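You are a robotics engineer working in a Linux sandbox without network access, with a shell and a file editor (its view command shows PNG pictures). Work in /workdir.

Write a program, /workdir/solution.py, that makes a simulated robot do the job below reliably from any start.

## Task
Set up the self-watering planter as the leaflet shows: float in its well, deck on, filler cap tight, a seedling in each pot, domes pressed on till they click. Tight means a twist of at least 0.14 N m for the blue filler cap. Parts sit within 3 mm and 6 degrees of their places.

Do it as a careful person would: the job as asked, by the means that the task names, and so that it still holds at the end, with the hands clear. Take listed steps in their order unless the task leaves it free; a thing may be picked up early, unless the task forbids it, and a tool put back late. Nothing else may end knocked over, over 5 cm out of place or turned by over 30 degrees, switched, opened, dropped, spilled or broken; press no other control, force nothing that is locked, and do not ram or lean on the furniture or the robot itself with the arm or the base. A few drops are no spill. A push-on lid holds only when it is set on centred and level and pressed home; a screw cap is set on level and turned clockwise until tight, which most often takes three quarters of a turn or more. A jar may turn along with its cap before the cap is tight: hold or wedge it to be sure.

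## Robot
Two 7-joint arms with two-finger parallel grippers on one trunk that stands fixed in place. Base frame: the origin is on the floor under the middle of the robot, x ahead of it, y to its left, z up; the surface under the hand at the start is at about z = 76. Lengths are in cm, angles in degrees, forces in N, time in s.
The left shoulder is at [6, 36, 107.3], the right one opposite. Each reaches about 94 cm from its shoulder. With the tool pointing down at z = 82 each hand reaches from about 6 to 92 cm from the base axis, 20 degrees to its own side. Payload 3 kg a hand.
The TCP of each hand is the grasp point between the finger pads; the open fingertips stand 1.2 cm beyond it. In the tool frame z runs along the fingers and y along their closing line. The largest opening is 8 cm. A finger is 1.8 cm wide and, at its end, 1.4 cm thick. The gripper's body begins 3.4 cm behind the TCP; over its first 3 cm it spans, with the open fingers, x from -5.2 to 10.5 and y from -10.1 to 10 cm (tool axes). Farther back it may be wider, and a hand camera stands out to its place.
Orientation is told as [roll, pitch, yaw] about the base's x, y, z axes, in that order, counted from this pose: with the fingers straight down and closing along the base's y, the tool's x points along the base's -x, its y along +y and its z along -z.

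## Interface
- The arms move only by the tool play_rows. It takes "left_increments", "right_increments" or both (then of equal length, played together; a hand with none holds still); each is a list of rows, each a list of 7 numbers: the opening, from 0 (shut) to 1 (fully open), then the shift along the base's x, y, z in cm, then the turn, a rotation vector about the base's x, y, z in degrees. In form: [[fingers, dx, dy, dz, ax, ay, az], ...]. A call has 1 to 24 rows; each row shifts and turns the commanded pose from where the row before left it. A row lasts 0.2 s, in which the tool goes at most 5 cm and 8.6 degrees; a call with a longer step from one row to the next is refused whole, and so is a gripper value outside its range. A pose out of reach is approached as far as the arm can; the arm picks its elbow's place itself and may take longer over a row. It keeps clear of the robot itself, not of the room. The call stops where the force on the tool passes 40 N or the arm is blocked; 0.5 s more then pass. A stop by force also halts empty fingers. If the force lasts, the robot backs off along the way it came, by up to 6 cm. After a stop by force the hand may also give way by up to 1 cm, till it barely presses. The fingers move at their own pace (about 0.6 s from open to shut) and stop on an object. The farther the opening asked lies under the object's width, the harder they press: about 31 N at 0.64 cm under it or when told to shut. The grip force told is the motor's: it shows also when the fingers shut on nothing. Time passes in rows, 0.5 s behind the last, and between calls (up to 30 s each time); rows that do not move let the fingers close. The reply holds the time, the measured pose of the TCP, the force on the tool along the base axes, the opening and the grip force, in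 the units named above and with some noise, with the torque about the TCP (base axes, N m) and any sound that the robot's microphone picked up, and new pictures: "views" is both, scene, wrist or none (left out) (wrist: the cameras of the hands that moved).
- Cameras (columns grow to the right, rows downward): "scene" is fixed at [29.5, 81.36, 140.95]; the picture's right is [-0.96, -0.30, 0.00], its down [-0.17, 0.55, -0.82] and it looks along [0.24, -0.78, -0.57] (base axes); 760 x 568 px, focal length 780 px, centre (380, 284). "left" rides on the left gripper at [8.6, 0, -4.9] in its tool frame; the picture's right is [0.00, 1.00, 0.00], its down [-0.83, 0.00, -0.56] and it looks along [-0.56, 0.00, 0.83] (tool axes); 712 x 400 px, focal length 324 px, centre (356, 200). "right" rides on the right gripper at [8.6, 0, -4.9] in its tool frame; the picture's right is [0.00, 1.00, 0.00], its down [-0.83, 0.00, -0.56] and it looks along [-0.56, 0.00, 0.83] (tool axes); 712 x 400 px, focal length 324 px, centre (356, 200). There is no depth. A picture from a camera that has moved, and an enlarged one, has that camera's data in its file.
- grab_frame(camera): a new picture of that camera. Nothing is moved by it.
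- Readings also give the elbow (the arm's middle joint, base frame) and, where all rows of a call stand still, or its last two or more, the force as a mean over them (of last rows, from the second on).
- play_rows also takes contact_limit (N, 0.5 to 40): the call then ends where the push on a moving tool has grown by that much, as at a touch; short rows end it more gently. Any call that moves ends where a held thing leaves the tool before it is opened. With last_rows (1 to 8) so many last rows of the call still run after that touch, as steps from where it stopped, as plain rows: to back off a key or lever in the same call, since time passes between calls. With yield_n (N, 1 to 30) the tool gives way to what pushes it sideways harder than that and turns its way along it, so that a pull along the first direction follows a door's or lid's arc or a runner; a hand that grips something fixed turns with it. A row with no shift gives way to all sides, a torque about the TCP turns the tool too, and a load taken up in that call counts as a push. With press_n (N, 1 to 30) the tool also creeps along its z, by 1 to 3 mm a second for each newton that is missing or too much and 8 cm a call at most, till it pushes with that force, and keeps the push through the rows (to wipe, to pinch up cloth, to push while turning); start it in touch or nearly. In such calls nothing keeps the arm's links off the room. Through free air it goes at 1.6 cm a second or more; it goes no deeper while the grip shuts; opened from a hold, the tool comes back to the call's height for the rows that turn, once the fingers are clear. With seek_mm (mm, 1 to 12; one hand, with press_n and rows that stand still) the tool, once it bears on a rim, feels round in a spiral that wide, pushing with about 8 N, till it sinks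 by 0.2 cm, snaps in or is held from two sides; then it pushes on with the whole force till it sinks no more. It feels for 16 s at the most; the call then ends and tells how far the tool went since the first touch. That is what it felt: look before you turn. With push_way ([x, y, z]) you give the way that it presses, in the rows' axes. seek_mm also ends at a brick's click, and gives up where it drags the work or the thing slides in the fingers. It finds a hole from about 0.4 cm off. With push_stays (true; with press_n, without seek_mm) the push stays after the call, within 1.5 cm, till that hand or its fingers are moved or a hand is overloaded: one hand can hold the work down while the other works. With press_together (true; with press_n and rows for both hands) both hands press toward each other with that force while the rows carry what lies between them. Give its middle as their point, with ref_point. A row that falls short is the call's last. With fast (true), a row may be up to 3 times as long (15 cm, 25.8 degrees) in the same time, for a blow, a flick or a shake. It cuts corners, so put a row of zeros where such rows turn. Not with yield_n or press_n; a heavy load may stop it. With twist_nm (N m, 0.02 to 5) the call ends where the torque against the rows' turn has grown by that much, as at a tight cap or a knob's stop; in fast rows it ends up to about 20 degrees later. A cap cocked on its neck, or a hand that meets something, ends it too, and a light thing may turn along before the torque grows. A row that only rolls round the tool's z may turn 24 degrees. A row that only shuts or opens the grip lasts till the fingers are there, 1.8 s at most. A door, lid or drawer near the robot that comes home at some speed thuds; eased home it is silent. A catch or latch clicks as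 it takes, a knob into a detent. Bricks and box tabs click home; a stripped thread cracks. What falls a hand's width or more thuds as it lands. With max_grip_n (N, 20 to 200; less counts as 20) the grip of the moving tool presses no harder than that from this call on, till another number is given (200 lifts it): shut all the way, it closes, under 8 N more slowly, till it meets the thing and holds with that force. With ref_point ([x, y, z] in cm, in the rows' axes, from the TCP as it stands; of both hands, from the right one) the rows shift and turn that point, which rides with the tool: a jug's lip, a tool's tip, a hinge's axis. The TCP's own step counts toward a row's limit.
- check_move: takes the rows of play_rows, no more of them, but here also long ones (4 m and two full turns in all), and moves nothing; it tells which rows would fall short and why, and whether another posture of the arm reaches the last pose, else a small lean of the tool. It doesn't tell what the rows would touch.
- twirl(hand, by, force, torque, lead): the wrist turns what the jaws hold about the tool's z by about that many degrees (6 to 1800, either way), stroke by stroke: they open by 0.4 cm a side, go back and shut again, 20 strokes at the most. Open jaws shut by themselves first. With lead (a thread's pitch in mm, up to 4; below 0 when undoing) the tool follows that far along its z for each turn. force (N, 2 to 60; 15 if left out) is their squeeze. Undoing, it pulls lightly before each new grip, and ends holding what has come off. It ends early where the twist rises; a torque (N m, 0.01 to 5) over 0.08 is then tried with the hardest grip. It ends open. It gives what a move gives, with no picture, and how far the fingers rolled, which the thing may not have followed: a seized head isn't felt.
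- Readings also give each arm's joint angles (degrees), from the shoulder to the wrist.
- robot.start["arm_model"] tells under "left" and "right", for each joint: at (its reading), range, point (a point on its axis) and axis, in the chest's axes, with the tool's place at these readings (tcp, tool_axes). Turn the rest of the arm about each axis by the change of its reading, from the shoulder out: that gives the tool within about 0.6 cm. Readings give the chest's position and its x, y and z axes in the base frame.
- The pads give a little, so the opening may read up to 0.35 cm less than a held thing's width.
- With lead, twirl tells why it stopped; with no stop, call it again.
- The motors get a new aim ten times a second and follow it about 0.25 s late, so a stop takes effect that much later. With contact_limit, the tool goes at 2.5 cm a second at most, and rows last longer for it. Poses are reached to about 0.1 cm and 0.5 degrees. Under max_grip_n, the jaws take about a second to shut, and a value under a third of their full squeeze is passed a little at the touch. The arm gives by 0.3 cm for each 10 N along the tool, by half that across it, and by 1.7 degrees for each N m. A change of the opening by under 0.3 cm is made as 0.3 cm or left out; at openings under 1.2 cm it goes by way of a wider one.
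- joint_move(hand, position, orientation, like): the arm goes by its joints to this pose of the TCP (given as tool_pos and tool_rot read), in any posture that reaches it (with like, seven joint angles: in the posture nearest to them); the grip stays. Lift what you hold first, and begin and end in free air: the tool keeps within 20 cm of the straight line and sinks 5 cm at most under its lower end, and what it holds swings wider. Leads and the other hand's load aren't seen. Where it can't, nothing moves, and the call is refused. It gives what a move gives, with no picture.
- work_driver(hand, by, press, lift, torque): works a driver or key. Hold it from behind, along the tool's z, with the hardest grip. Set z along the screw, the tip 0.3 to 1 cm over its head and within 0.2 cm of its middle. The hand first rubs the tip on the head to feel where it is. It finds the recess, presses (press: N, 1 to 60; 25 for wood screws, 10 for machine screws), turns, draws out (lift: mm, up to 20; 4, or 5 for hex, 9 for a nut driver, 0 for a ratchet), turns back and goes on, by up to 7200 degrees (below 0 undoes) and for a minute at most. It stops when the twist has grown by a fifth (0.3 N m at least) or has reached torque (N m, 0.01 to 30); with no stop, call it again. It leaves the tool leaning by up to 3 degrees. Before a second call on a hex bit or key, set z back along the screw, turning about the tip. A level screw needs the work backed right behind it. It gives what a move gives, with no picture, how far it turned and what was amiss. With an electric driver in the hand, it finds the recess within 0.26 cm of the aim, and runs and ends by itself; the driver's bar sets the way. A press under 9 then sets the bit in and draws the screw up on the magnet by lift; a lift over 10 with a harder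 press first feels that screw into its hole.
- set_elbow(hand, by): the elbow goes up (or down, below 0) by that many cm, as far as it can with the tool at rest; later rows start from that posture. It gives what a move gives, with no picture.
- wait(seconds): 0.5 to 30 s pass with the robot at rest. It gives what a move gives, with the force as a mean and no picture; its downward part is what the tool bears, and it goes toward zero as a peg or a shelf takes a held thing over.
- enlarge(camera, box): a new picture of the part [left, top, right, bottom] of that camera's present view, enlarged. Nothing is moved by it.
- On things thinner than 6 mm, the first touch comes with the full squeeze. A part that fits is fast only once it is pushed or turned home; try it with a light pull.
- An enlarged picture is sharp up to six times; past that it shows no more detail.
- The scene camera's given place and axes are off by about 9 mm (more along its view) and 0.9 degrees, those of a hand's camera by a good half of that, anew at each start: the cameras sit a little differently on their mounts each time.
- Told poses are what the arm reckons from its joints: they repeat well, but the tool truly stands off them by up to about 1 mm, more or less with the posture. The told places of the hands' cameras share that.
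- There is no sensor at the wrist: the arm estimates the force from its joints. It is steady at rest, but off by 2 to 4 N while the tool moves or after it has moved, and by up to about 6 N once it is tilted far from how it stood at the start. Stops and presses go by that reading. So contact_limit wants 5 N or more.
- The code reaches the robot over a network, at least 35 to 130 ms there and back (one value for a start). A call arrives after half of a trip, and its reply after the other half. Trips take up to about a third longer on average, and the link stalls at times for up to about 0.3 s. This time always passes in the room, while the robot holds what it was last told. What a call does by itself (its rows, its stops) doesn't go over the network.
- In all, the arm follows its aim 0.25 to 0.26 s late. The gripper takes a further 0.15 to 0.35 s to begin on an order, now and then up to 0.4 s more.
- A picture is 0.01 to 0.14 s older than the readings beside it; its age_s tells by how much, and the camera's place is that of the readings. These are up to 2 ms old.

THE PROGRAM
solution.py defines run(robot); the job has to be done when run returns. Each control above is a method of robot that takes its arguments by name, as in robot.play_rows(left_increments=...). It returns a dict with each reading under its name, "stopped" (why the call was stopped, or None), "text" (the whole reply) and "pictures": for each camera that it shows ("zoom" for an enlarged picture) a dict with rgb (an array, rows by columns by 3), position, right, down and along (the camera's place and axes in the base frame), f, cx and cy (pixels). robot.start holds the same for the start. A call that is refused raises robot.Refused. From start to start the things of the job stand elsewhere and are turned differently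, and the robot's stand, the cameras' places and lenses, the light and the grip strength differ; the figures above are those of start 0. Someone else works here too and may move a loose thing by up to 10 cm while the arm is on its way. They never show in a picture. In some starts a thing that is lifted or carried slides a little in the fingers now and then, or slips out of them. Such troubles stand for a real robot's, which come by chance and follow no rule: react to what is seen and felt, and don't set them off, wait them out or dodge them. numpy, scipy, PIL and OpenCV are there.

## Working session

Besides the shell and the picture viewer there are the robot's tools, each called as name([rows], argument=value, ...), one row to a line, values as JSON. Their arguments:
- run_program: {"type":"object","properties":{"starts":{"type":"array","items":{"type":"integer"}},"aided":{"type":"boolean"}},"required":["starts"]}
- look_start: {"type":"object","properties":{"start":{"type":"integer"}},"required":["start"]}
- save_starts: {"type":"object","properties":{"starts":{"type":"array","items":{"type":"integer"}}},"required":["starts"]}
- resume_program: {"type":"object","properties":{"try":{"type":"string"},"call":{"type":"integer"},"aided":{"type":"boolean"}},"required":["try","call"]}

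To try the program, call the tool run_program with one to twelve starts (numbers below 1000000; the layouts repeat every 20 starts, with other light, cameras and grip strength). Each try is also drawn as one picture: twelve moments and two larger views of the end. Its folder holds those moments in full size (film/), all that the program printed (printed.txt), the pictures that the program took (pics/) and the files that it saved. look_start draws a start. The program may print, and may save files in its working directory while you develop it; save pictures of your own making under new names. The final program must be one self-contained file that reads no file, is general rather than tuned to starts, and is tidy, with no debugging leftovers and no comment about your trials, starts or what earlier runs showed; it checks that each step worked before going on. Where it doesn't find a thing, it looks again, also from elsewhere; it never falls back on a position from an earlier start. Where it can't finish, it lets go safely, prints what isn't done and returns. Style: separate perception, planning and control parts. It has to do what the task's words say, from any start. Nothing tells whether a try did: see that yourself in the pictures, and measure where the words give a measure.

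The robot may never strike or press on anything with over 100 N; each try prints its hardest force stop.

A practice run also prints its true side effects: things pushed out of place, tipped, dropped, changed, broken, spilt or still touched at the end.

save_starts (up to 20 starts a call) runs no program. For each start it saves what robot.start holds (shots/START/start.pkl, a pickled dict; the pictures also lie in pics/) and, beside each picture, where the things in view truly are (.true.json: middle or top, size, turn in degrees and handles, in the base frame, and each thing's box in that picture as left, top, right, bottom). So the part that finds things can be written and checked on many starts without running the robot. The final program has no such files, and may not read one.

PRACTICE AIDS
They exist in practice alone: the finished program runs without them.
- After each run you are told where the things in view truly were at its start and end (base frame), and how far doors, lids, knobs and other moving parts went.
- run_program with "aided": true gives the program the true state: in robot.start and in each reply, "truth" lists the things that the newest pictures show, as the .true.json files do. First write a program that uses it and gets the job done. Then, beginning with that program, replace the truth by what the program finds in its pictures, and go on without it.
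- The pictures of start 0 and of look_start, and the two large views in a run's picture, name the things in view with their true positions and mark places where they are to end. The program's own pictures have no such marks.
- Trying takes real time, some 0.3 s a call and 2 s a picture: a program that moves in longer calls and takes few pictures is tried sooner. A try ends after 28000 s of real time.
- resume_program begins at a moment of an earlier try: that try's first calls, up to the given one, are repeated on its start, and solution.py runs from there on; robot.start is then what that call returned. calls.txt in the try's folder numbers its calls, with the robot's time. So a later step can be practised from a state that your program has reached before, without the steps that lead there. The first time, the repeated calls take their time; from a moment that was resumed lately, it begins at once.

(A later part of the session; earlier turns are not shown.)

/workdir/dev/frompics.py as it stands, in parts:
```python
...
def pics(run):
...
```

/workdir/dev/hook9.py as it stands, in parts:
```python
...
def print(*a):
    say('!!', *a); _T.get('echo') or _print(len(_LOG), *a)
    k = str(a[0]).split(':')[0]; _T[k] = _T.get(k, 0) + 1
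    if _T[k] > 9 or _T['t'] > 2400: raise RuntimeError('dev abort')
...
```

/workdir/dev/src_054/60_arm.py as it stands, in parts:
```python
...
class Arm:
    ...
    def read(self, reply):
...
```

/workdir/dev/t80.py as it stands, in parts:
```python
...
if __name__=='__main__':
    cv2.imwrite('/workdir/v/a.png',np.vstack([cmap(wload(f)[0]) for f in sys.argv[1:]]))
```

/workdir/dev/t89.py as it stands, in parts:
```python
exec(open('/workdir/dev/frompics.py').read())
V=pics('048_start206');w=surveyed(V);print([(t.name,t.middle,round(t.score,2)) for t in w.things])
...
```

run_program(starts=[208,209,210,211,212,213,214,215])

```text
start 208: the program ran to its end; ended at 885 s after 524 calls; force stops 0; side effects: none; picture: runs/054_start208/film.png
truly, at the start (base frame, cm): white planter trough middle [61.3, 10.0, 80.0], turned -90.0 degrees; cork float middle [81.1, -8.5, 78.8], turned 33.0 degrees; green planter deck middle [72.3, 10.0, 79.3], turned -90.0 degrees; small clay pot middle [54.8, 40.7, 78.0], turned 60.0 degrees; basil seedling plug middle [58.6, 26.7, 80.4], turned 96.0 degrees; small clay pot middle [63.0, 37.8, 79.1], turned 115.0 degrees; basil seedling plug middle [66.5, 29.0, 80.4], turned -90.0 degrees; small clay pot middle [73.7, 36.2, 79.1], turned -90.0 degrees; basil seedling plug middle [73.7, 29.0, 80.4], turned -90.0 degrees; clear dome middle [59.3, -16.2, 79.4], turned -90.0 degrees; clear dome middle [66.5, -16.2, 79.4], turned -90.0 degrees; clear dome middle [81.4, -14.9, 78.3], turned -58.0 degrees; blue filler cap middle [68.9, -6.5, 77.8], turned 54.0 degrees; potting work board middle [66.5, 10.0, 77.1], turned -90.0 degrees
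truly, at the end (base frame, cm): white planter trough middle [61.4, 10.0, 80.0], turned -90.0 degrees; green planter deck middle [61.4, 10.0, 83.4], turned -90.0 degrees; small clay pot middle [61.5, 18.8, 81.9], turned 61.0 degrees; basil seedling plug middle [61.5, 6.0, 83.6], turned 112.0 degrees; small clay pot middle [61.3, 12.4, 81.9], turned 132.0 degrees; basil seedling plug middle [61.3, 12.3, 83.6], turned -105.0 degrees; small clay pot middle [61.5, 6.0, 81.9], turned -135.0 degrees; basil seedling plug middle [61.4, 18.7, 83.6], turned -90.0 degrees; clear dome middle [61.5, 18.8, 86.3], turned -91.0 degrees; clear dome middle [61.3, 12.4, 86.3], turned 0.0 degrees; clear dome middle [61.5, 6.0, 86.3], turned -19.0 degrees; blue filler cap middle [61.4, -0.4, 84.1], turned -24.0 degrees; music box lid middle [66.8, -68.0, 84.0], turned to -0.0 degrees (shut 0.0, open 100.0)
truly, parts that move: lighter trigger slides from 0 (shut) to 3 (open) mm: -0 at the start, -0 to -0 on the way, -0 at the end; music box lid turns from 0 (shut) to 100 (open) degrees: -0 at the start, -0 to -0 on the way, -0 at the end; soda stand head slides from 0 (shut) to 150 (open) mm: 0 at the start, 0 to 0 on the way, 0 at the end; coffee mill crank turns from 0 (shut) to 360 (open) degrees: 0 at the start, 0 to 0 on the way, 0 at the end; soda siphon stand gas button slides from 0 (shut) to 6 (open) mm: -0 at the start, -0 to -0 on the way, -0 at the end
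To screw the filler cap tight: the filler cap is no longer as it was seen.
The planter is set up.

start 209: the program ran to its end; ended at 827 s after 506 calls; force stops 0; side effects: none; picture: runs/054_start209/film.png
truly, at the start (base frame, cm): white planter trough middle [49.9, -4.4, 79.9], turned -140.0 degrees; cork float middle [77.9, -13.4, 78.8], turned 48.0 degrees; green planter deck middle [67.3, 0.0, 79.3], turned -90.0 degrees; small clay pot middle [54.3, 26.2, 79.1], turned -90.0 degrees; basil seedling plug middle [55.4, 20.0, 80.4], turned -40.0 degrees; small clay pot middle [61.2, 29.2, 79.1], turned 31.0 degrees; basil seedling plug middle [63.0, 20.2, 80.4], turned -6.0 degrees; small clay pot middle [68.7, 26.2, 79.1], turned -90.0 degrees; basil seedling plug middle [68.7, 19.0, 80.4], turned -90.0 degrees; clear dome middle [52.6, -26.5, 79.4], turned -15.0 degrees; clear dome middle [76.8, -23.1, 78.3], turned -27.0 degrees; clear dome middle [66.5, -24.2, 79.4], turned -95.0 degrees; blue filler cap middle [57.0, -18.8, 77.8], turned -90.0 degrees; coffee pot middle [62.0, -41.3, 80.5], turned 90.0 degrees; potting work board middle [61.5, 0.0, 77.1], turned -90.0 degrees; soda stand head middle [88.0, -8.0, 114.5], slid to 0.0 (shut 0.0, open 15.0)
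truly, at the end (base frame, cm): white planter trough middle [55.1, -1.5, 80.0], turned -90.0 degrees; green planter deck middle [55.1, -1.5, 83.4], turned -90.0 degrees; small clay pot middle [55.1, 7.3, 81.9], turned -59.0 degrees; basil seedling plug middle [55.2, -5.6, 83.6], turned -41.0 degrees; small clay pot middle [55.1, 0.9, 81.9], turned 16.0 degrees; basil seedling plug middle [55.1, 0.7, 83.6], turned -6.0 degrees; small clay pot middle [55.2, -5.6, 81.9], turned -135.0 degrees; basil seedling plug middle [55.2, 7.3, 83.6], turned -89.0 degrees; clear dome middle [55.1, 7.3, 86.3], turned 0.0 degrees; clear dome middle [55.2, -5.6, 86.3], turned 48.0 degrees; clear dome middle [55.1, 0.9, 86.3], turned -64.0 degrees; blue filler cap middle [55.2, -11.9, 84.1], turned -28.0 degrees; lighter trigger middle [56.5, 65.6, 78.8], slid to -0.0 (shut 0.0, open 0.3); candle lighter middle [56.3, 64.1, 77.2], turned -100.0 degrees; coffee pot middle [62.0, -41.3, 80.5], turned 90.0 degrees; candle snuffer middle [62.7, 61.3, 78.2], turned -92.0 degrees
truly, parts that move: soda stand head slides from 0 (shut) to 150 (open) mm: 0 at the start, 0 to 0 on the way, 0 at the end; lighter trigger slides from 0 (shut) to 3 (open) mm: -0 at the start, -0 to -0 on the way, -0 at the end; soda siphon stand gas button slides from 0 (shut) to 6 (open) mm: -0 at the start, -0 to -0 on the way, -0 at the end; coffee mill crank turns from 0 (shut) to 360 (open) degrees: 0 at the start, 0 to 0 on the way, 0 at the end
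The planter is set up.

start 210: the program ran to its end; ended at 823 s after 495 calls; force stops 0; side effects: none; picture: runs/054_start210/film.png
truly, at the start (base frame, cm): white planter trough middle [66.3, -10.0, 80.0], turned -90.0 degrees; cork float middle [74.1, -39.5, 79.9], turned 2.0 degrees; green planter deck middle [77.3, -10.0, 79.3], turned -90.0 degrees; small clay pot middle [62.7, 18.4, 79.1], turned -127.0 degrees; basil seedling plug middle [62.8, 11.8, 80.4], turned -93.0 degrees; small clay pot middle [71.5, 16.2, 79.1], turned -90.0 degrees; basil seedling plug middle [73.4, 8.5, 80.4], turned -50.0 degrees; small clay pot middle [77.7, 19.1, 79.1], turned 12.0 degrees; basil seedling plug middle [78.7, 9.0, 80.4], turned -90.0 degrees; clear dome middle [65.3, -34.7, 79.4], turned 92.0 degrees; clear dome middle [86.9, -25.2, 78.3], turned -81.0 degrees; clear dome middle [74.2, -32.9, 79.4], turned 159.0 degrees; blue filler cap middle [67.0, -28.8, 77.8], turned -90.0 degrees; planter leaflet middle [91.4, 10.6, 89.3], turned -90.0 degrees; potting work board middle [71.5, -10.0, 77.1], turned -90.0 degrees; coffee pot middle [72.0, -51.3, 80.5], turned 90.0 degrees
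truly, at the end (base frame, cm): white planter trough middle [66.4, -10.4, 80.0], turned -90.0 degrees; green planter deck middle [66.4, -10.4, 83.4], turned -90.0 degrees; small clay pot middle [66.5, -8.0, 81.9], turned -111.0 degrees; basil seedling plug middle [66.5, -8.1, 83.6], turned -77.0 degrees; small clay pot middle [66.5, -1.6, 81.9], turned -75.0 degrees; basil seedling plug middle [66.3, -14.4, 83.6], turned -50.0 degrees; small clay pot middle [66.4, -14.3, 81.9], turned 43.0 degrees; basil seedling plug middle [66.5, -1.7, 83.6], turned -90.0 degrees; clear dome middle [66.5, -1.6, 86.3], turned 107.0 degrees; clear dome middle [66.4, -14.3, 86.3], turned -36.0 degrees; clear dome middle [66.5, -8.0, 86.3], turned -155.0 degrees; blue filler cap middle [66.4, -20.8, 84.1], turned -180.0 degrees; lighter trigger middle [66.6, 55.5, 78.8], slid to -0.0 (shut 0.0, open 0.3); candle lighter middle [66.3, 54.1, 77.2], turned -100.0 degrees
truly, parts that move: lighter trigger slides from 0 (shut) to 3 (open) mm: -0 at the start, -0 to -0 on the way, -0 at the end; soda stand head slides from 0 (shut) to 150 (open) mm: 0 at the start, 0 to 0 on the way, 0 at the end; coffee mill crank turns from 0 (shut) to 360 (open) degrees: 0 at the start, 0 to 0 on the way, 0 at the end
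The planter is set up.

start 211: the program ran to its end; ended at 848 s after 514 calls; force stops 0; side effects: none; picture: runs/054_start211/film.png
truly, at the start (base frame, cm): white planter trough middle [61.3, -5.0, 80.0], turned -90.0 degrees; cork float middle [75.0, -24.3, 79.9], turned -109.0 degrees; green planter deck middle [72.3, -5.0, 79.3], turned -90.0 degrees; small clay pot middle [58.0, 23.2, 79.1], turned 127.0 degrees; basil seedling plug middle [51.3, 13.7, 77.6], turned -110.0 degrees; small clay pot middle [66.8, 23.8, 79.1], turned 65.0 degrees; basil seedling plug middle [63.2, 12.8, 80.4], turned 64.0 degrees; small clay pot middle [73.7, 21.2, 79.1], turned -90.0 degrees; basil seedling plug middle [73.7, 14.0, 80.4], turned -90.0 degrees; clear dome middle [57.7, -35.7, 79.0], turned -93.0 degrees; clear dome middle [64.9, -25.2, 79.4], turned 88.0 degrees; clear dome middle [80.9, -28.6, 78.3], turned -67.0 degrees; blue filler cap middle [82.0, -22.2, 76.7], turned -84.0 degrees; potting work board middle [66.5, -5.0, 77.1], turned -90.0 degrees; coffee pot middle [67.0, -46.3, 80.5], turned 90.0 degrees
truly, at the end (base frame, cm): white planter trough middle [61.5, -5.0, 80.0], turned -91.0 degrees; green planter deck middle [61.4, -5.0, 83.4], turned -91.0 degrees; small clay pot middle [61.5, 3.9, 81.9], turned 128.0 degrees; basil seedling plug middle [61.2, -8.9, 83.6], turned -45.0 degrees; small clay pot middle [61.4, -2.5, 81.9], turned 64.0 degrees; basil seedling plug middle [61.3, -2.5, 83.6], turned 63.0 degrees; small clay pot middle [61.3, -9.0, 81.9], turned -45.0 degrees; basil seedling plug middle [61.4, 3.9, 83.6], turned -90.0 degrees; clear dome middle [61.5, 3.9, 86.3], turned -65.0 degrees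; clear dome middle [61.4, -2.5, 86.3], turned 57.0 degrees; clear dome middle [61.3, -9.0, 86.3], turned -21.0 degrees; blue filler cap middle [61.3, -15.4, 84.1], turned -23.0 degrees; lighter trigger middle [61.5, 60.6, 78.8], slid to -0.0 (shut 0.0, open 0.3); candle lighter middle [61.3, 59.1, 77.2], turned -100.0 degrees; coffee pot middle [67.0, -46.3, 80.5], turned 90.0 degrees; candle snuffer middle [67.7, 56.3, 78.2], turned -92.0 degrees
truly, parts that move: lighter trigger slides from 0 (shut) to 3 (open) mm: -0 at the start, -0 to -0 on the way, -0 at the end; soda siphon stand gas button slides from 0 (shut) to 6 (open) mm: -0 at the start, -0 to -0 on the way, -0 at the end; soda stand head slides from 0 (shut) to 150 (open) mm: 0 at the start, 0 to 0 on the way, 0 at the end; coffee mill crank turns from 0 (shut) to 360 (open) degrees: 0 at the start, 0 to 0 on the way, 0 at the end
The planter is set up.

start 212: the program ran to its end; ended at 880 s after 550 calls; force stops 0; side effects: none; picture: runs/054_start212/film.png
truly, at the start (base frame, cm): white planter trough middle [63.1, 4.9, 80.0], turned -107.0 degrees; cork float middle [79.9, -27.0, 78.8], turned 103.0 degrees; green planter deck middle [77.3, 5.0, 79.3], turned -90.0 degrees; small clay pot middle [62.5, 32.5, 79.1], turned -124.0 degrees; basil seedling plug middle [64.3, 24.0, 80.4], turned -90.0 degrees; small clay pot middle [74.0, 38.9, 78.0], turned -18.0 degrees; basil seedling plug middle [71.5, 24.0, 80.4], turned -90.0 degrees; small clay pot middle [78.7, 31.2, 79.1], turned -90.0 degrees; basil seedling plug middle [76.9, 21.8, 80.4], turned -3.0 degrees; clear dome middle [61.8, -16.9, 79.4], turned -46.0 degrees; clear dome middle [87.7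, -24.0, 78.3], turned 133.0 degrees; clear dome middle [84.9, -14.5, 78.3], turned -29.0 degrees; blue filler cap middle [70.6, -13.5, 77.8], turned 55.0 degrees; potting work board middle [71.5, 5.0, 77.1], turned -90.0 degrees; coffee pot middle [72.0, -36.3, 80.5], turned 90.0 degrees
truly, at the end (base frame, cm): white planter trough middle [65.2, 4.9, 80.0], turned -92.0 degrees; green planter deck middle [65.3, 4.9, 83.4], turned -92.0 degrees; small clay pot middle [65.5, 13.6, 81.9], turned -116.0 degrees; basil seedling plug middle [65.2, 0.9, 83.6], turned -90.0 degrees; small clay pot middle [65.2, 0.9, 81.9], turned 117.0 degrees; basil seedling plug middle [65.4, 7.2, 83.6], turned -120.0 degrees; small clay pot middle [65.3, 7.2, 81.9], turned -60.0 degrees; basil seedling plug middle [65.5, 13.7, 83.6], turned -3.0 degrees; clear dome middle [65.5, 13.6, 86.3], turned -61.0 degrees; clear dome middle [65.2, 0.9, 86.3], turned -168.0 degrees; clear dome middle [65.3, 7.2, 86.3], turned 31.0 degrees; blue filler cap middle [64.9, -5.5, 84.1], turned 57.0 degrees
truly, parts that move: soda siphon stand gas button slides from 0 (shut) to 6 (open) mm: -0 at the start, -0 to -0 on the way, -0 at the end; soda stand head slides from 0 (shut) to 150 (open) mm: 0 at the start, 0 to 0 on the way, 0 at the end; coffee mill crank turns from 0 (shut) to 360 (open) degrees: 0 at the start, 0 to 0 on the way, 0 at the end
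To put the deck on: the deck slipped out of the fingers.
The planter is set up.

start 213: the program ran to its end; ended at 1284 s after 797 calls; force stops 0; side effects: none; picture: runs/054_start213/film.png
truly, at the start (base frame, cm): white planter trough middle [53.6, -12.0, 80.0], turned -93.0 degrees; cork float middle [78.6, -34.3, 78.8], turned -114.0 degrees; green planter deck middle [67.3, -10.0, 79.3], turned -90.0 degrees; small clay pot middle [47.3, 16.0, 78.0], turned 89.0 degrees; basil seedling plug middle [46.5, 3.9, 77.6], turned -80.0 degrees; small clay pot middle [62.1, 19.3, 79.1], turned 71.0 degrees; basil seedling plug middle [62.1, 10.4, 80.4], turned 46.0 degrees; small clay pot middle [68.7, 16.2, 79.1], turned -90.0 degrees; basil seedling plug middle [68.7, 9.0, 80.4], turned -90.0 degrees; clear dome middle [51.6, -37.3, 79.4], turned -145.0 degrees; clear dome middle [77.1, -39.9, 78.3], turned 11.0 degrees; clear dome middle [65.0, -36.9, 79.4], turned 172.0 degrees; blue filler cap middle [74.1, -22.0, 76.7], turned 97.0 degrees; planter leaflet middle [81.4, 10.6, 89.3], turned -90.0 degrees; coffee pot middle [62.0, -51.3, 80.5], turned 90.0 degrees; soda stand head middle [88.0, -18.0, 114.5], slid to 0.0 (shut 0.0, open 15.0)
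truly, at the end (base frame, cm): white planter trough middle [55.8, -12.0, 80.0], turned -94.0 degrees; green planter deck middle [55.8, -11.9, 83.4], turned -94.0 degrees; small clay pot middle [55.6, -15.9, 81.9], turned 82.0 degrees; basil seedling plug middle [55.6, -15.9, 83.6], turned -121.0 degrees; small clay pot middle [56.4, -3.1, 81.9], turned 101.0 degrees; basil seedling plug middle [55.9, -9.5, 83.6], turned 45.0 degrees; small clay pot middle [56.0, -9.4, 81.9], turned -59.0 degrees; basil seedling plug middle [56.3, -3.1, 83.6], turned -90.0 degrees; clear dome middle [56.4, -3.1, 86.3], turned -130.0 degrees; clear dome middle [55.6, -15.9, 86.3], turned 175.0 degrees; clear dome middle [56.0, -9.4, 86.3], turned -54.0 degrees; blue filler cap middle [55.1, -22.3, 84.1], turned 97.0 degrees; lighter trigger middle [56.5, 55.6, 78.8], slid to -0.0 (shut 0.0, open 0.3); candle lighter middle [56.3, 54.1, 77.2], turned -100.0 degrees; coffee pot middle [62.0, -51.3, 80.5], turned 90.0 degrees; candle snuffer middle [62.7, 51.3, 78.2], turned -92.0 degrees
truly, parts that move: soda stand head slides from 0 (shut) to 150 (open) mm: 0 at the start, 0 to 0 on the way, 0 at the end; lighter trigger slides from 0 (shut) to 3 (open) mm: -0 at the start, -0 to -0 on the way, -0 at the end; soda siphon stand gas button slides from 0 (shut) to 6 (open) mm: -0 at the start, -0 to -0 on the way, -0 at the end; coffee mill crank turns from 0 (shut) to 360 (open) degrees: 0 at the start, 0 to 0 on the way, 0 at the end
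To put seedling 3 in: the seedling slipped out of the fingers.
To put seedling 3 in: the seedling slipped out of the fingers.
To put seedling 3 in: the seedling slipped out of the fingers.
To put seedling 3 in: the seedling is no longer as it was seen.
To put seedling 3 in: the seedling slipped out of the fingers.
The planter is set up.

start 214: the program ran to its end; ended at 950 s after 577 calls; force stops 0; side effects: none; picture: runs/054_start214/film.png
truly, at the start (base frame, cm): white planter trough middle [45.4, -5.7, 79.9], turned 119.0 degrees; cork float middle [64.2, -24.4, 79.9], turned 86.0 degrees; green planter deck middle [62.3, -5.0, 79.3], turned -90.0 degrees; small clay pot middle [50.0, 28.6, 78.0], turned -4.0 degrees; basil seedling plug middle [41.0, 15.5, 77.6], turned 90.0 degrees; small clay pot middle [56.5, 21.2, 79.1], turned -90.0 degrees; basil seedling plug middle [51.7, 14.0, 80.4], turned 111.0 degrees; small clay pot middle [63.7, 21.2, 79.1], turned -90.0 degrees; basil seedling plug middle [63.7, 14.0, 80.4], turned -90.0 degrees; clear dome middle [46.6, -26.0, 79.4], turned -33.0 degrees; clear dome middle [56.5, -31.2, 79.4], turned -90.0 degrees; clear dome middle [71.6, -34.8, 78.3], turned -83.0 degrees; blue filler cap middle [56.6, -24.2, 77.8], turned -71.0 degrees; planter leaflet middle [76.4, 15.6, 89.3], turned -90.0 degrees; potting work board middle [56.5, -5.0, 77.1], turned -90.0 degrees; coffee pot middle [57.0, -46.3, 80.5], turned 90.0 degrees
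truly, at the end (base frame, cm): white planter trough middle [50.7, -5.6, 80.0], turned 95.0 degrees; green planter deck middle [50.8, -5.6, 83.4], turned 95.0 degrees; small clay pot middle [50.4, -1.6, 81.9], turned 98.0 degrees; basil seedling plug middle [50.5, -1.5, 83.6], turned 117.0 degrees; small clay pot middle [51.6, -14.4, 81.9], turned -94.0 degrees; basil seedling plug middle [51.0, -8.0, 83.6], turned 104.0 degrees; small clay pot middle [51.0, -8.0, 81.9], turned -114.0 degrees; basil seedling plug middle [51.5, -14.4, 83.6], turned -90.0 degrees; clear dome middle [51.6, -14.4, 86.3], turned -35.0 degrees; clear dome middle [51.0, -8.0, 86.3], turned -90.0 degrees; clear dome middle [50.4, -1.6, 86.3], turned 173.0 degrees; blue filler cap middle [49.9, 4.7, 84.1], turned -28.0 degrees; candle lighter middle [51.3, 59.1, 77.2], turned -100.0 degrees; coffee pot middle [57.0, -46.3, 80.5], turned 90.0 degrees; candle snuffer middle [57.7, 56.3, 78.2], turned -92.0 degrees; music box lid middle [56.8, -83.0, 84.0], turned to -0.0 degrees (shut 0.0, open 100.0)
truly, parts that move: soda stand head slides from 0 (shut) to 150 (open) mm: 0 at the start, 0 to 0 on the way, 0 at the end; soda siphon stand gas button slides from 0 (shut) to 6 (open) mm: -0 at the start, -0 to -0 on the way, -0 at the end; coffee mill crank turns from 0 (shut) to 360 (open) degrees: 0 at the start, 0 to 0 on the way, 0 at the end; lighter trigger slides from 0 (shut) to 3 (open) mm: -0 at the start, -0 to -0 on the way, -0 at the end; music box lid turns from 0 (shut) to 100 (open) degrees: -0 at the start, -0 to -0 on the way, -0 at the end
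To put pot 2 in: the pot lies otherwise than planned for.
The planter is set up.

start 215: the program ran to its end; ended at 915 s after 569 calls; force stops 0; side effects: none; picture: runs/054_start215/film.png
truly, at the start (base frame, cm): white planter trough middle [61.3, -10.0, 80.0], turned -90.0 degrees; cork float middle [81.6, -29.2, 78.8], turned 88.0 degrees; green planter deck middle [72.3, -10.0, 79.3], turned -90.0 degrees; small clay pot middle [56.9, 17.2, 79.1], turned 52.0 degrees; basil seedling plug middle [51.4, 5.9, 77.6], turned -89.0 degrees; small clay pot middle [66.5, 16.2, 79.1], turned -90.0 degrees; basil seedling plug middle [66.5, 9.0, 80.4], turned -90.0 degrees; small clay pot middle [73.7, 16.2, 79.1], turned -90.0 degrees; basil seedling plug middle [73.7, 9.0, 80.4], turned -90.0 degrees; clear dome middle [49.4, -30.6, 78.3], turned 16.0 degrees; clear dome middle [64.1, -37.6, 79.4], turned -52.0 degrees; clear dome middle [78.9, -34.5, 78.3], turned -98.0 degrees; blue filler cap middle [80.3, -23.5, 76.7], turned -154.0 degrees; potting work board middle [66.5, -10.0, 77.1], turned -90.0 degrees; planter leaflet middle [86.4, 10.6, 89.3], turned -90.0 degrees; coffee pot middle [67.0, -51.3, 80.5], turned 90.0 degrees
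truly, at the end (base frame, cm): white planter trough middle [61.4, -10.0, 80.0], turned -90.0 degrees; green planter deck middle [61.4, -10.0, 83.4], turned -90.0 degrees; small clay pot middle [61.3, -1.2, 81.9], turned 50.0 degrees; basil seedling plug middle [61.4, -14.2, 83.6], turned 18.0 degrees; small clay pot middle [61.3, -7.6, 81.9], turned -90.0 degrees; basil seedling plug middle [61.4, -7.6, 83.6], turned -105.0 degrees; small clay pot middle [61.4, -14.1, 81.9], turned -46.0 degrees; basil seedling plug middle [61.3, -1.2, 83.6], turned -90.0 degrees; clear dome middle [61.4, -14.1, 86.3], turned 8.0 degrees; clear dome middle [61.3, -7.6, 86.3], turned 54.0 degrees; clear dome middle [61.3, -1.2, 86.3], turned -97.0 degrees; blue filler cap middle [61.4, -20.4, 84.1], turned -137.0 degrees; lighter trigger middle [61.5, 55.6, 78.8], slid to -0.0 (shut 0.0, open 0.3); candle lighter middle [61.3, 54.1, 77.2], turned -100.0 degrees; coffee pot middle [67.0, -51.3, 80.5], turned 90.0 degrees
truly, parts that move: lighter trigger slides from 0 (shut) to 3 (open) mm: -0 at the start, -0 to -0 on the way, -0 at the end; soda siphon stand gas button slides from 0 (shut) to 6 (open) mm: -0 at the start, -0 to -0 on the way, -0 at the end; soda stand head slides from 0 (shut) to 150 (open) mm: 0 at the start, 0 to 0 on the way, 0 at the end; coffee mill crank turns from 0 (shut) to 360 (open) degrees: 0 at the start, 0 to 0 on the way, 0 at the end
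The planter is set up.
```

```bash
cd /workdir; md5sum solution.py; ls runs | tail -9; ls runs/054_start213 | head; ls runs/054_start213/pics | wc -l; cat runs/054_start213/printed.txt; grep -n "wait" runs/054_start213/calls.txt
```

```text
e5158ab379f14da8931bc1a20a53637a  solution.py
053_start6
054_start208
054_start209
054_start210
054_start211
054_start212
054_start213
054_start214
054_start215
calls.txt
film
film.png
pics
printed.txt
solution.py
378
To put seedling 3 in: the seedling slipped out of the fingers.
To put seedling 3 in: the seedling slipped out of the fingers.
To put seedling 3 in: the seedling slipped out of the fingers.
To put seedling 3 in: the seedling is no longer as it was seen.
To put seedling 3 in: the seedling slipped out of the fingers.
The planter is set up.
149:149 210.0 s wait
200:200 275.4 s wait
421:421 684.6 s wait
458:458 742.2 s wait
497:497 805.4 s wait
595:595 959.0 s wait
775:775 1252.7 s wait
```

View /workdir/runs/054_start213/film.png

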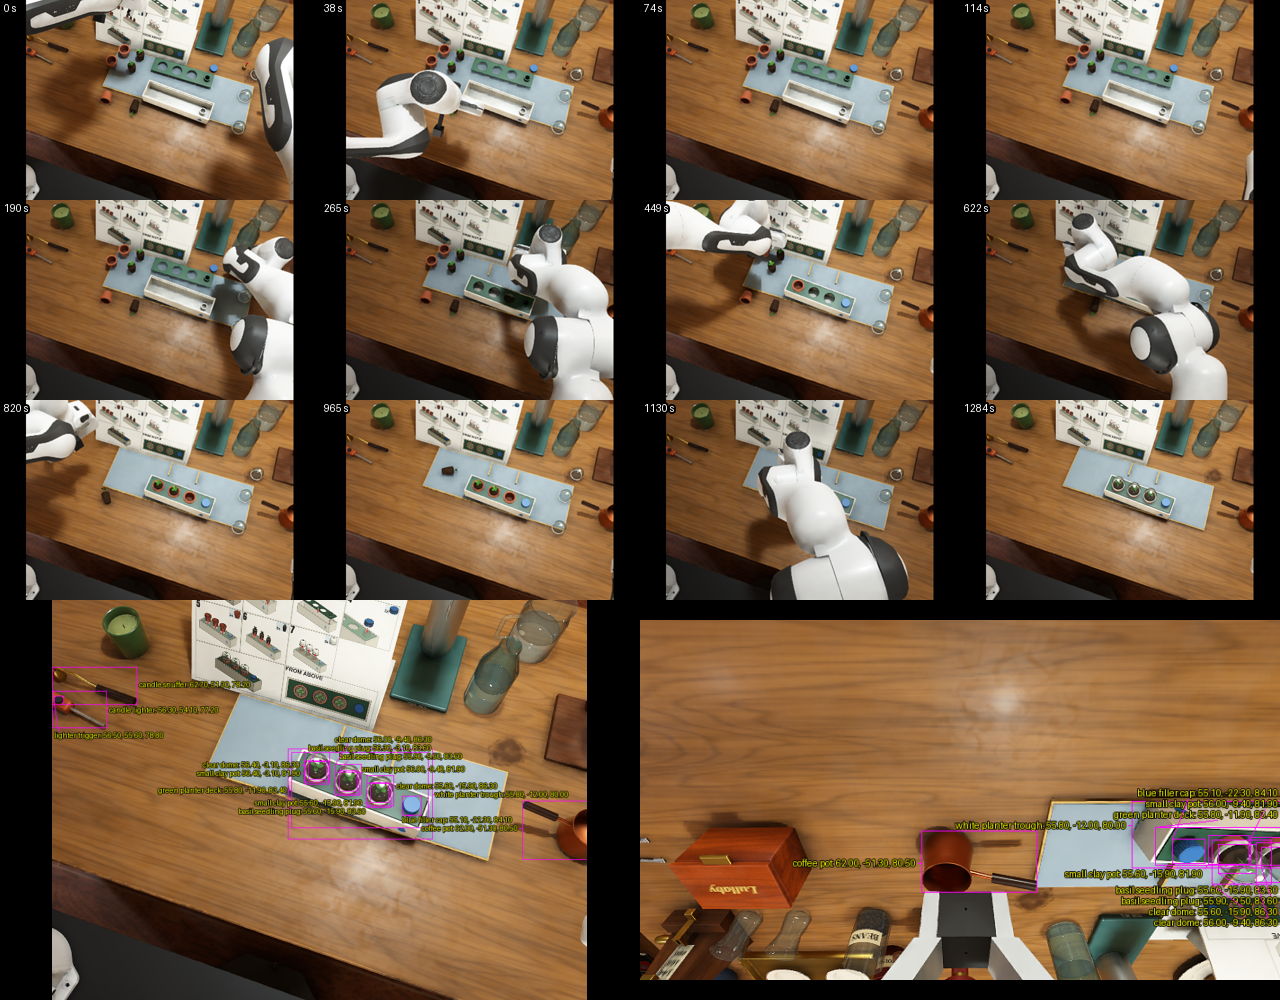

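```bash
cd /workdir && for r in 408,422 446,459 484,498 520,545 582,596 620,660; do sed -n ${r}p runs/054_start213/calls.txt | awk '{printf "%s %s %s | ", $1,$2,$4}'; echo; echo; done; ls runs/054_start213/pics | sed -n '215,330p' | grep -v json | tr '\n' ' '; cat dev/frompics.py
```

```text
408 665.3 enlarge | 409 666.4 play_rows | 410 669.8 play_rows | 411 669.8 enlarge | 412 671.0 play_rows | 413 673.4 play_rows | 414 674.4 play_rows | 415 675.3 play_rows | 416 676.3 play_rows | 417 678.0 play_rows | 418 680.0 play_rows | 419 680.2 check_move | 420 683.0 play_rows | 421 684.6 wait | 422 684.8 check_move | 

446 726.0 grab_frame | 447 726.0 enlarge | 448 727.1 play_rows | 449 730.5 play_rows | 450 730.5 enlarge | 451 731.8 play_rows | 452 734.1 play_rows | 453 735.1 play_rows | 454 736.1 play_rows | 455 737.0 play_rows | 456 738.8 play_rows | 457 740.6 play_rows | 458 742.2 wait | 459 742.4 check_move | 

484 787.2 enlarge | 485 788.3 play_rows | 486 791.5 play_rows | 487 791.6 enlarge | 488 792.8 play_rows | 489 795.2 play_rows | 490 796.1 play_rows | 491 797.1 play_rows | 492 798.1 play_rows | 493 800.0 play_rows | 494 802.0 play_rows | 495 802.1 check_move | 496 803.8 play_rows | 497 805.4 wait | 498 805.5 check_move | 

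520 841.6 check_move | 521 844.5 play_rows | 522 844.6 grab_frame | 523 844.7 enlarge | 524 846.0 play_rows | 525 849.2 play_rows | 526 849.2 enlarge | 527 851.2 play_rows | 528 853.6 play_rows | 529 854.5 play_rows | 530 855.5 play_rows | 531 856.5 play_rows | 532 858.4 play_rows | 533 860.4 play_rows | 534 860.5 check_move | 535 865.9 play_rows | 536 866.6 play_rows | 537 866.7 enlarge | 538 866.9 check_move | 539 868.6 play_rows | 540 868.7 enlarge | 541 870.6 play_rows | 542 871.6 play_rows | 543 872.5 play_rows | 544 874.9 play_rows | 545 876.0 play_rows | 

582 937.8 enlarge | 583 939.1 play_rows | 584 942.5 play_rows | 585 942.5 enlarge | 586 944.6 play_rows | 587 947.2 play_rows | 588 948.1 play_rows | 589 949.1 play_rows | 590 950.1 play_rows | 591 951.8 play_rows | 592 953.8 play_rows | 593 953.9 check_move | 594 957.5 play_rows | 595 959.0 wait | 596 959.5 check_move | 

620 1005.4 play_rows | 621 1005.5 grab_frame | 622 1008.4 check_move | 623 1013.8 play_rows | 624 1015.5 play_rows | 625 1017.1 joint_move | 626 1017.2 check_move | 627 1022.1 play_rows | 628 1022.2 grab_frame | 629 1022.3 enlarge | 630 1023.4 play_rows | 631 1026.7 play_rows | 632 1026.8 enlarge | 633 1028.0 play_rows | 634 1030.6 play_rows | 635 1031.5 play_rows | 636 1032.5 play_rows | 637 1033.5 play_rows | 638 1035.2 play_rows | 639 1037.2 play_rows | 640 1037.3 check_move | 641 1042.7 play_rows | 642 1045.0 play_rows | 643 1045.1 enlarge | 644 1047.0 play_rows | 645 1049.1 play_rows | 646 1050.5 play_rows | 647 1052.9 play_rows | 648 1053.0 enlarge | 649 1055.1 check_move | 650 1058.7 play_rows | 651 1058.8 grab_frame | 652 1058.8 enlarge | 653 1060.1 play_rows | 654 1063.3 play_rows | 655 1063.4 enlarge | 656 1064.6 play_rows | 657 1067.1 play_rows | 658 1068.1 play_rows | 659 1069.1 play_rows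 | 660 1070.0 play_rows | 

479_left.png 482_left.png 485_left.png 489_left.png 492_left.png 493_zoom.png 496_zoom.png 508_left.png 511_left.png 514_left.png 517_left.png 520_left.png 523_left.png 528_left.png 531_left.png 532_zoom.png 535_zoom.png 548_left.png 551_left.png 554_left.png 558_left.png 561_left.png 564_left.png 568_left.png 571_left.png 572_zoom.png 575_zoom.png 587_zoom.png 590_zoom.png 597_zoom.png 603_right.png 604_zoom.png 609_left.png 612_left.png 616_left.png 619_left.png 622_left.png 625_left.png 629_left.png 632_left.png 633_zoom.png 636_zoom.png 654_left.png 657_left.png 660_left.png 663_left.png 666_left.png 669_left.png 673_left.png 681_right.png 682_zoom.png 685_zoom.png 696_zoom.png 701_zoom.png 704_right.png 705_zoom.png 708_zoom.png 719_zoom.png "views rebuilt from a run's pics/ folder"
import sys,glob,os,json,time,pickle
os.environ['OMP_NUM_THREADS']='1';os.environ['OPENBLAS_NUM_THREADS']='1'
for _f in sorted(glob.glob('/workdir/src/[0-9]*.py')): exec(compile(open(_f).read(),_f,'exec'))
_s=open('/workdir/dev/lib.py').read();exec(_s[_s.index('def draw'):])
np.set_printoptions(precision=2,suppress=True,linewidth=200)
EYE=Pose([8.6,0,-4.9],Rotation.from_matrix(np.c_[[0,1,0],[-.83,0,-.56],[-.56,0,.83]]).as_matrix())
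def pics(run):
    cams={h:Camera() for h in HANDS};out={};h='left'
    for f in sorted(glob.glob(f'/workdir/runs/{run}/pics/*.png')):
        n,k=os.path.basename(f)[:-4].split('_');n=int(n)
        if n==0: continue
        h=h if k=='zoom' else k
        p=json.load(open(f[:-3]+'json'));p['rgb']=cv2.imread(f)[...,::-1]
        told=Pose(p['position'],Rotation.from_matrix(np.c_[p['right'],p['down'],p['along']]).as_matrix())
        v=View(cams[h],p,told@EYE.inverse(),8 if len(out)<36 else 0);v.zoom=k=='zoom';out[n]=v
    return out
def surveyed(V):
    L=list(V.values())[:36]
    for v in L[:2]: v.camera.balance(v)
    board=Search(BOARD,L[:2],Ground()).long_thing(np.array([65,0]),30)
    far=L[2:7]+L[19:24];close=[v for v in L if v.zoom];views=[v for v in L if v not in far+close]
    w=World();w.find_large(board,views,close,far);return w
```

```bash
cd /workdir && cat > dev/t96.py <<'EOF'
exec(open('/workdir/dev/frompics.py').read())
V=pics('054_start213')
print([n for n in V if 430<n<480])
ns=[n for n in V if V[n].zoom and 440<n<702]
ims=[]
for n in ns:
    v=V[n];print(n,v.tool.p,'z',v.tool.axis,'y',v.tool.R[:,1])
    im=cv2.resize(np.ascontiguousarray(v.rgb[...,::-1]),(400,225));cv2.putText(im,str(n),(5,20),0,.7,(0,255,255),2);ims.append(im)
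while len(ims)%4: ims.append(ims[0]*0)
cv2.imwrite('/workdir/v/a.png',np.vstack([np.hstack(ims[i:i+4]) for i in range(0,len(ims),4)]))
EOF
python dev/t96.py
```

```text
[435, 436, 444, 452, 453, 456, 469, 472, 476, 479]
453 [38.61  3.45 84.47] z [ 0.69  0.05 -0.72] y [ 0.07 -1.   -0.  ]
456 [42.4   3.56 80.44] z [ 0.68  0.05 -0.73] y [ 0.07 -1.   -0.  ]
493 [52.4  21.46 84.69] z [-0.52 -0.44 -0.73] y [-0.65  0.76  0.  ]
496 [49.41 18.93 80.61] z [-0.52 -0.43 -0.74] y [-0.64  0.77  0.  ]
532 [53.33 22.23 84.52] z [-0.54 -0.43 -0.72] y [-0.62  0.78  0.  ]
535 [50.28 19.87 80.69] z [-0.52 -0.42 -0.74] y [-0.63  0.78 -0.  ]
572 [53.21 20.42 84.88] z [-0.49 -0.36 -0.79] y [-0.59  0.81 -0.  ]
575 [50.45 18.68 80.89] z [-0.47 -0.36 -0.81] y [-0.61  0.79 -0.  ]
587 [57.64 14.04 86.72] z [-0.   -0.62 -0.78] y [ 1.   -0.01  0.  ]
590 [57.7  14.47 87.62] z [ 0.   -0.45 -0.89] y [ 1.   -0.01  0.01]
597 [57.74 17.66 88.58] z [ 0.   -0.45 -0.89] y [ 1.   -0.01  0.01]
604 [57.51 17.24 90.77] z [-0.01 -0.29 -0.96] y [ 0.03  0.96 -0.29]
633 [56.09  6.81 87.78] z [ 0.07  0.33 -0.94] y [ 0.98 -0.18  0.01]
636 [56.39  8.75 83.69] z [ 0.05  0.3  -0.95] y [ 0.99 -0.17 -0.01]
682 [62.34  8.17 87.92] z [-0.1   0.24 -0.97] y [-0.92 -0.39  0.  ]
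685 [61.78  9.49 82.66] z [-0.08  0.21 -0.97] y [-0.93 -0.38 -0.  ]
696 [43.87 25.88 85.7 ] z [-0.61  0.58 -0.53] y [ 0.69  0.72 -0.  ]
701 [48.19 21.91 84.23] z [-0.61  0.58 -0.54] y [ 0.69  0.72 -0.01]
```

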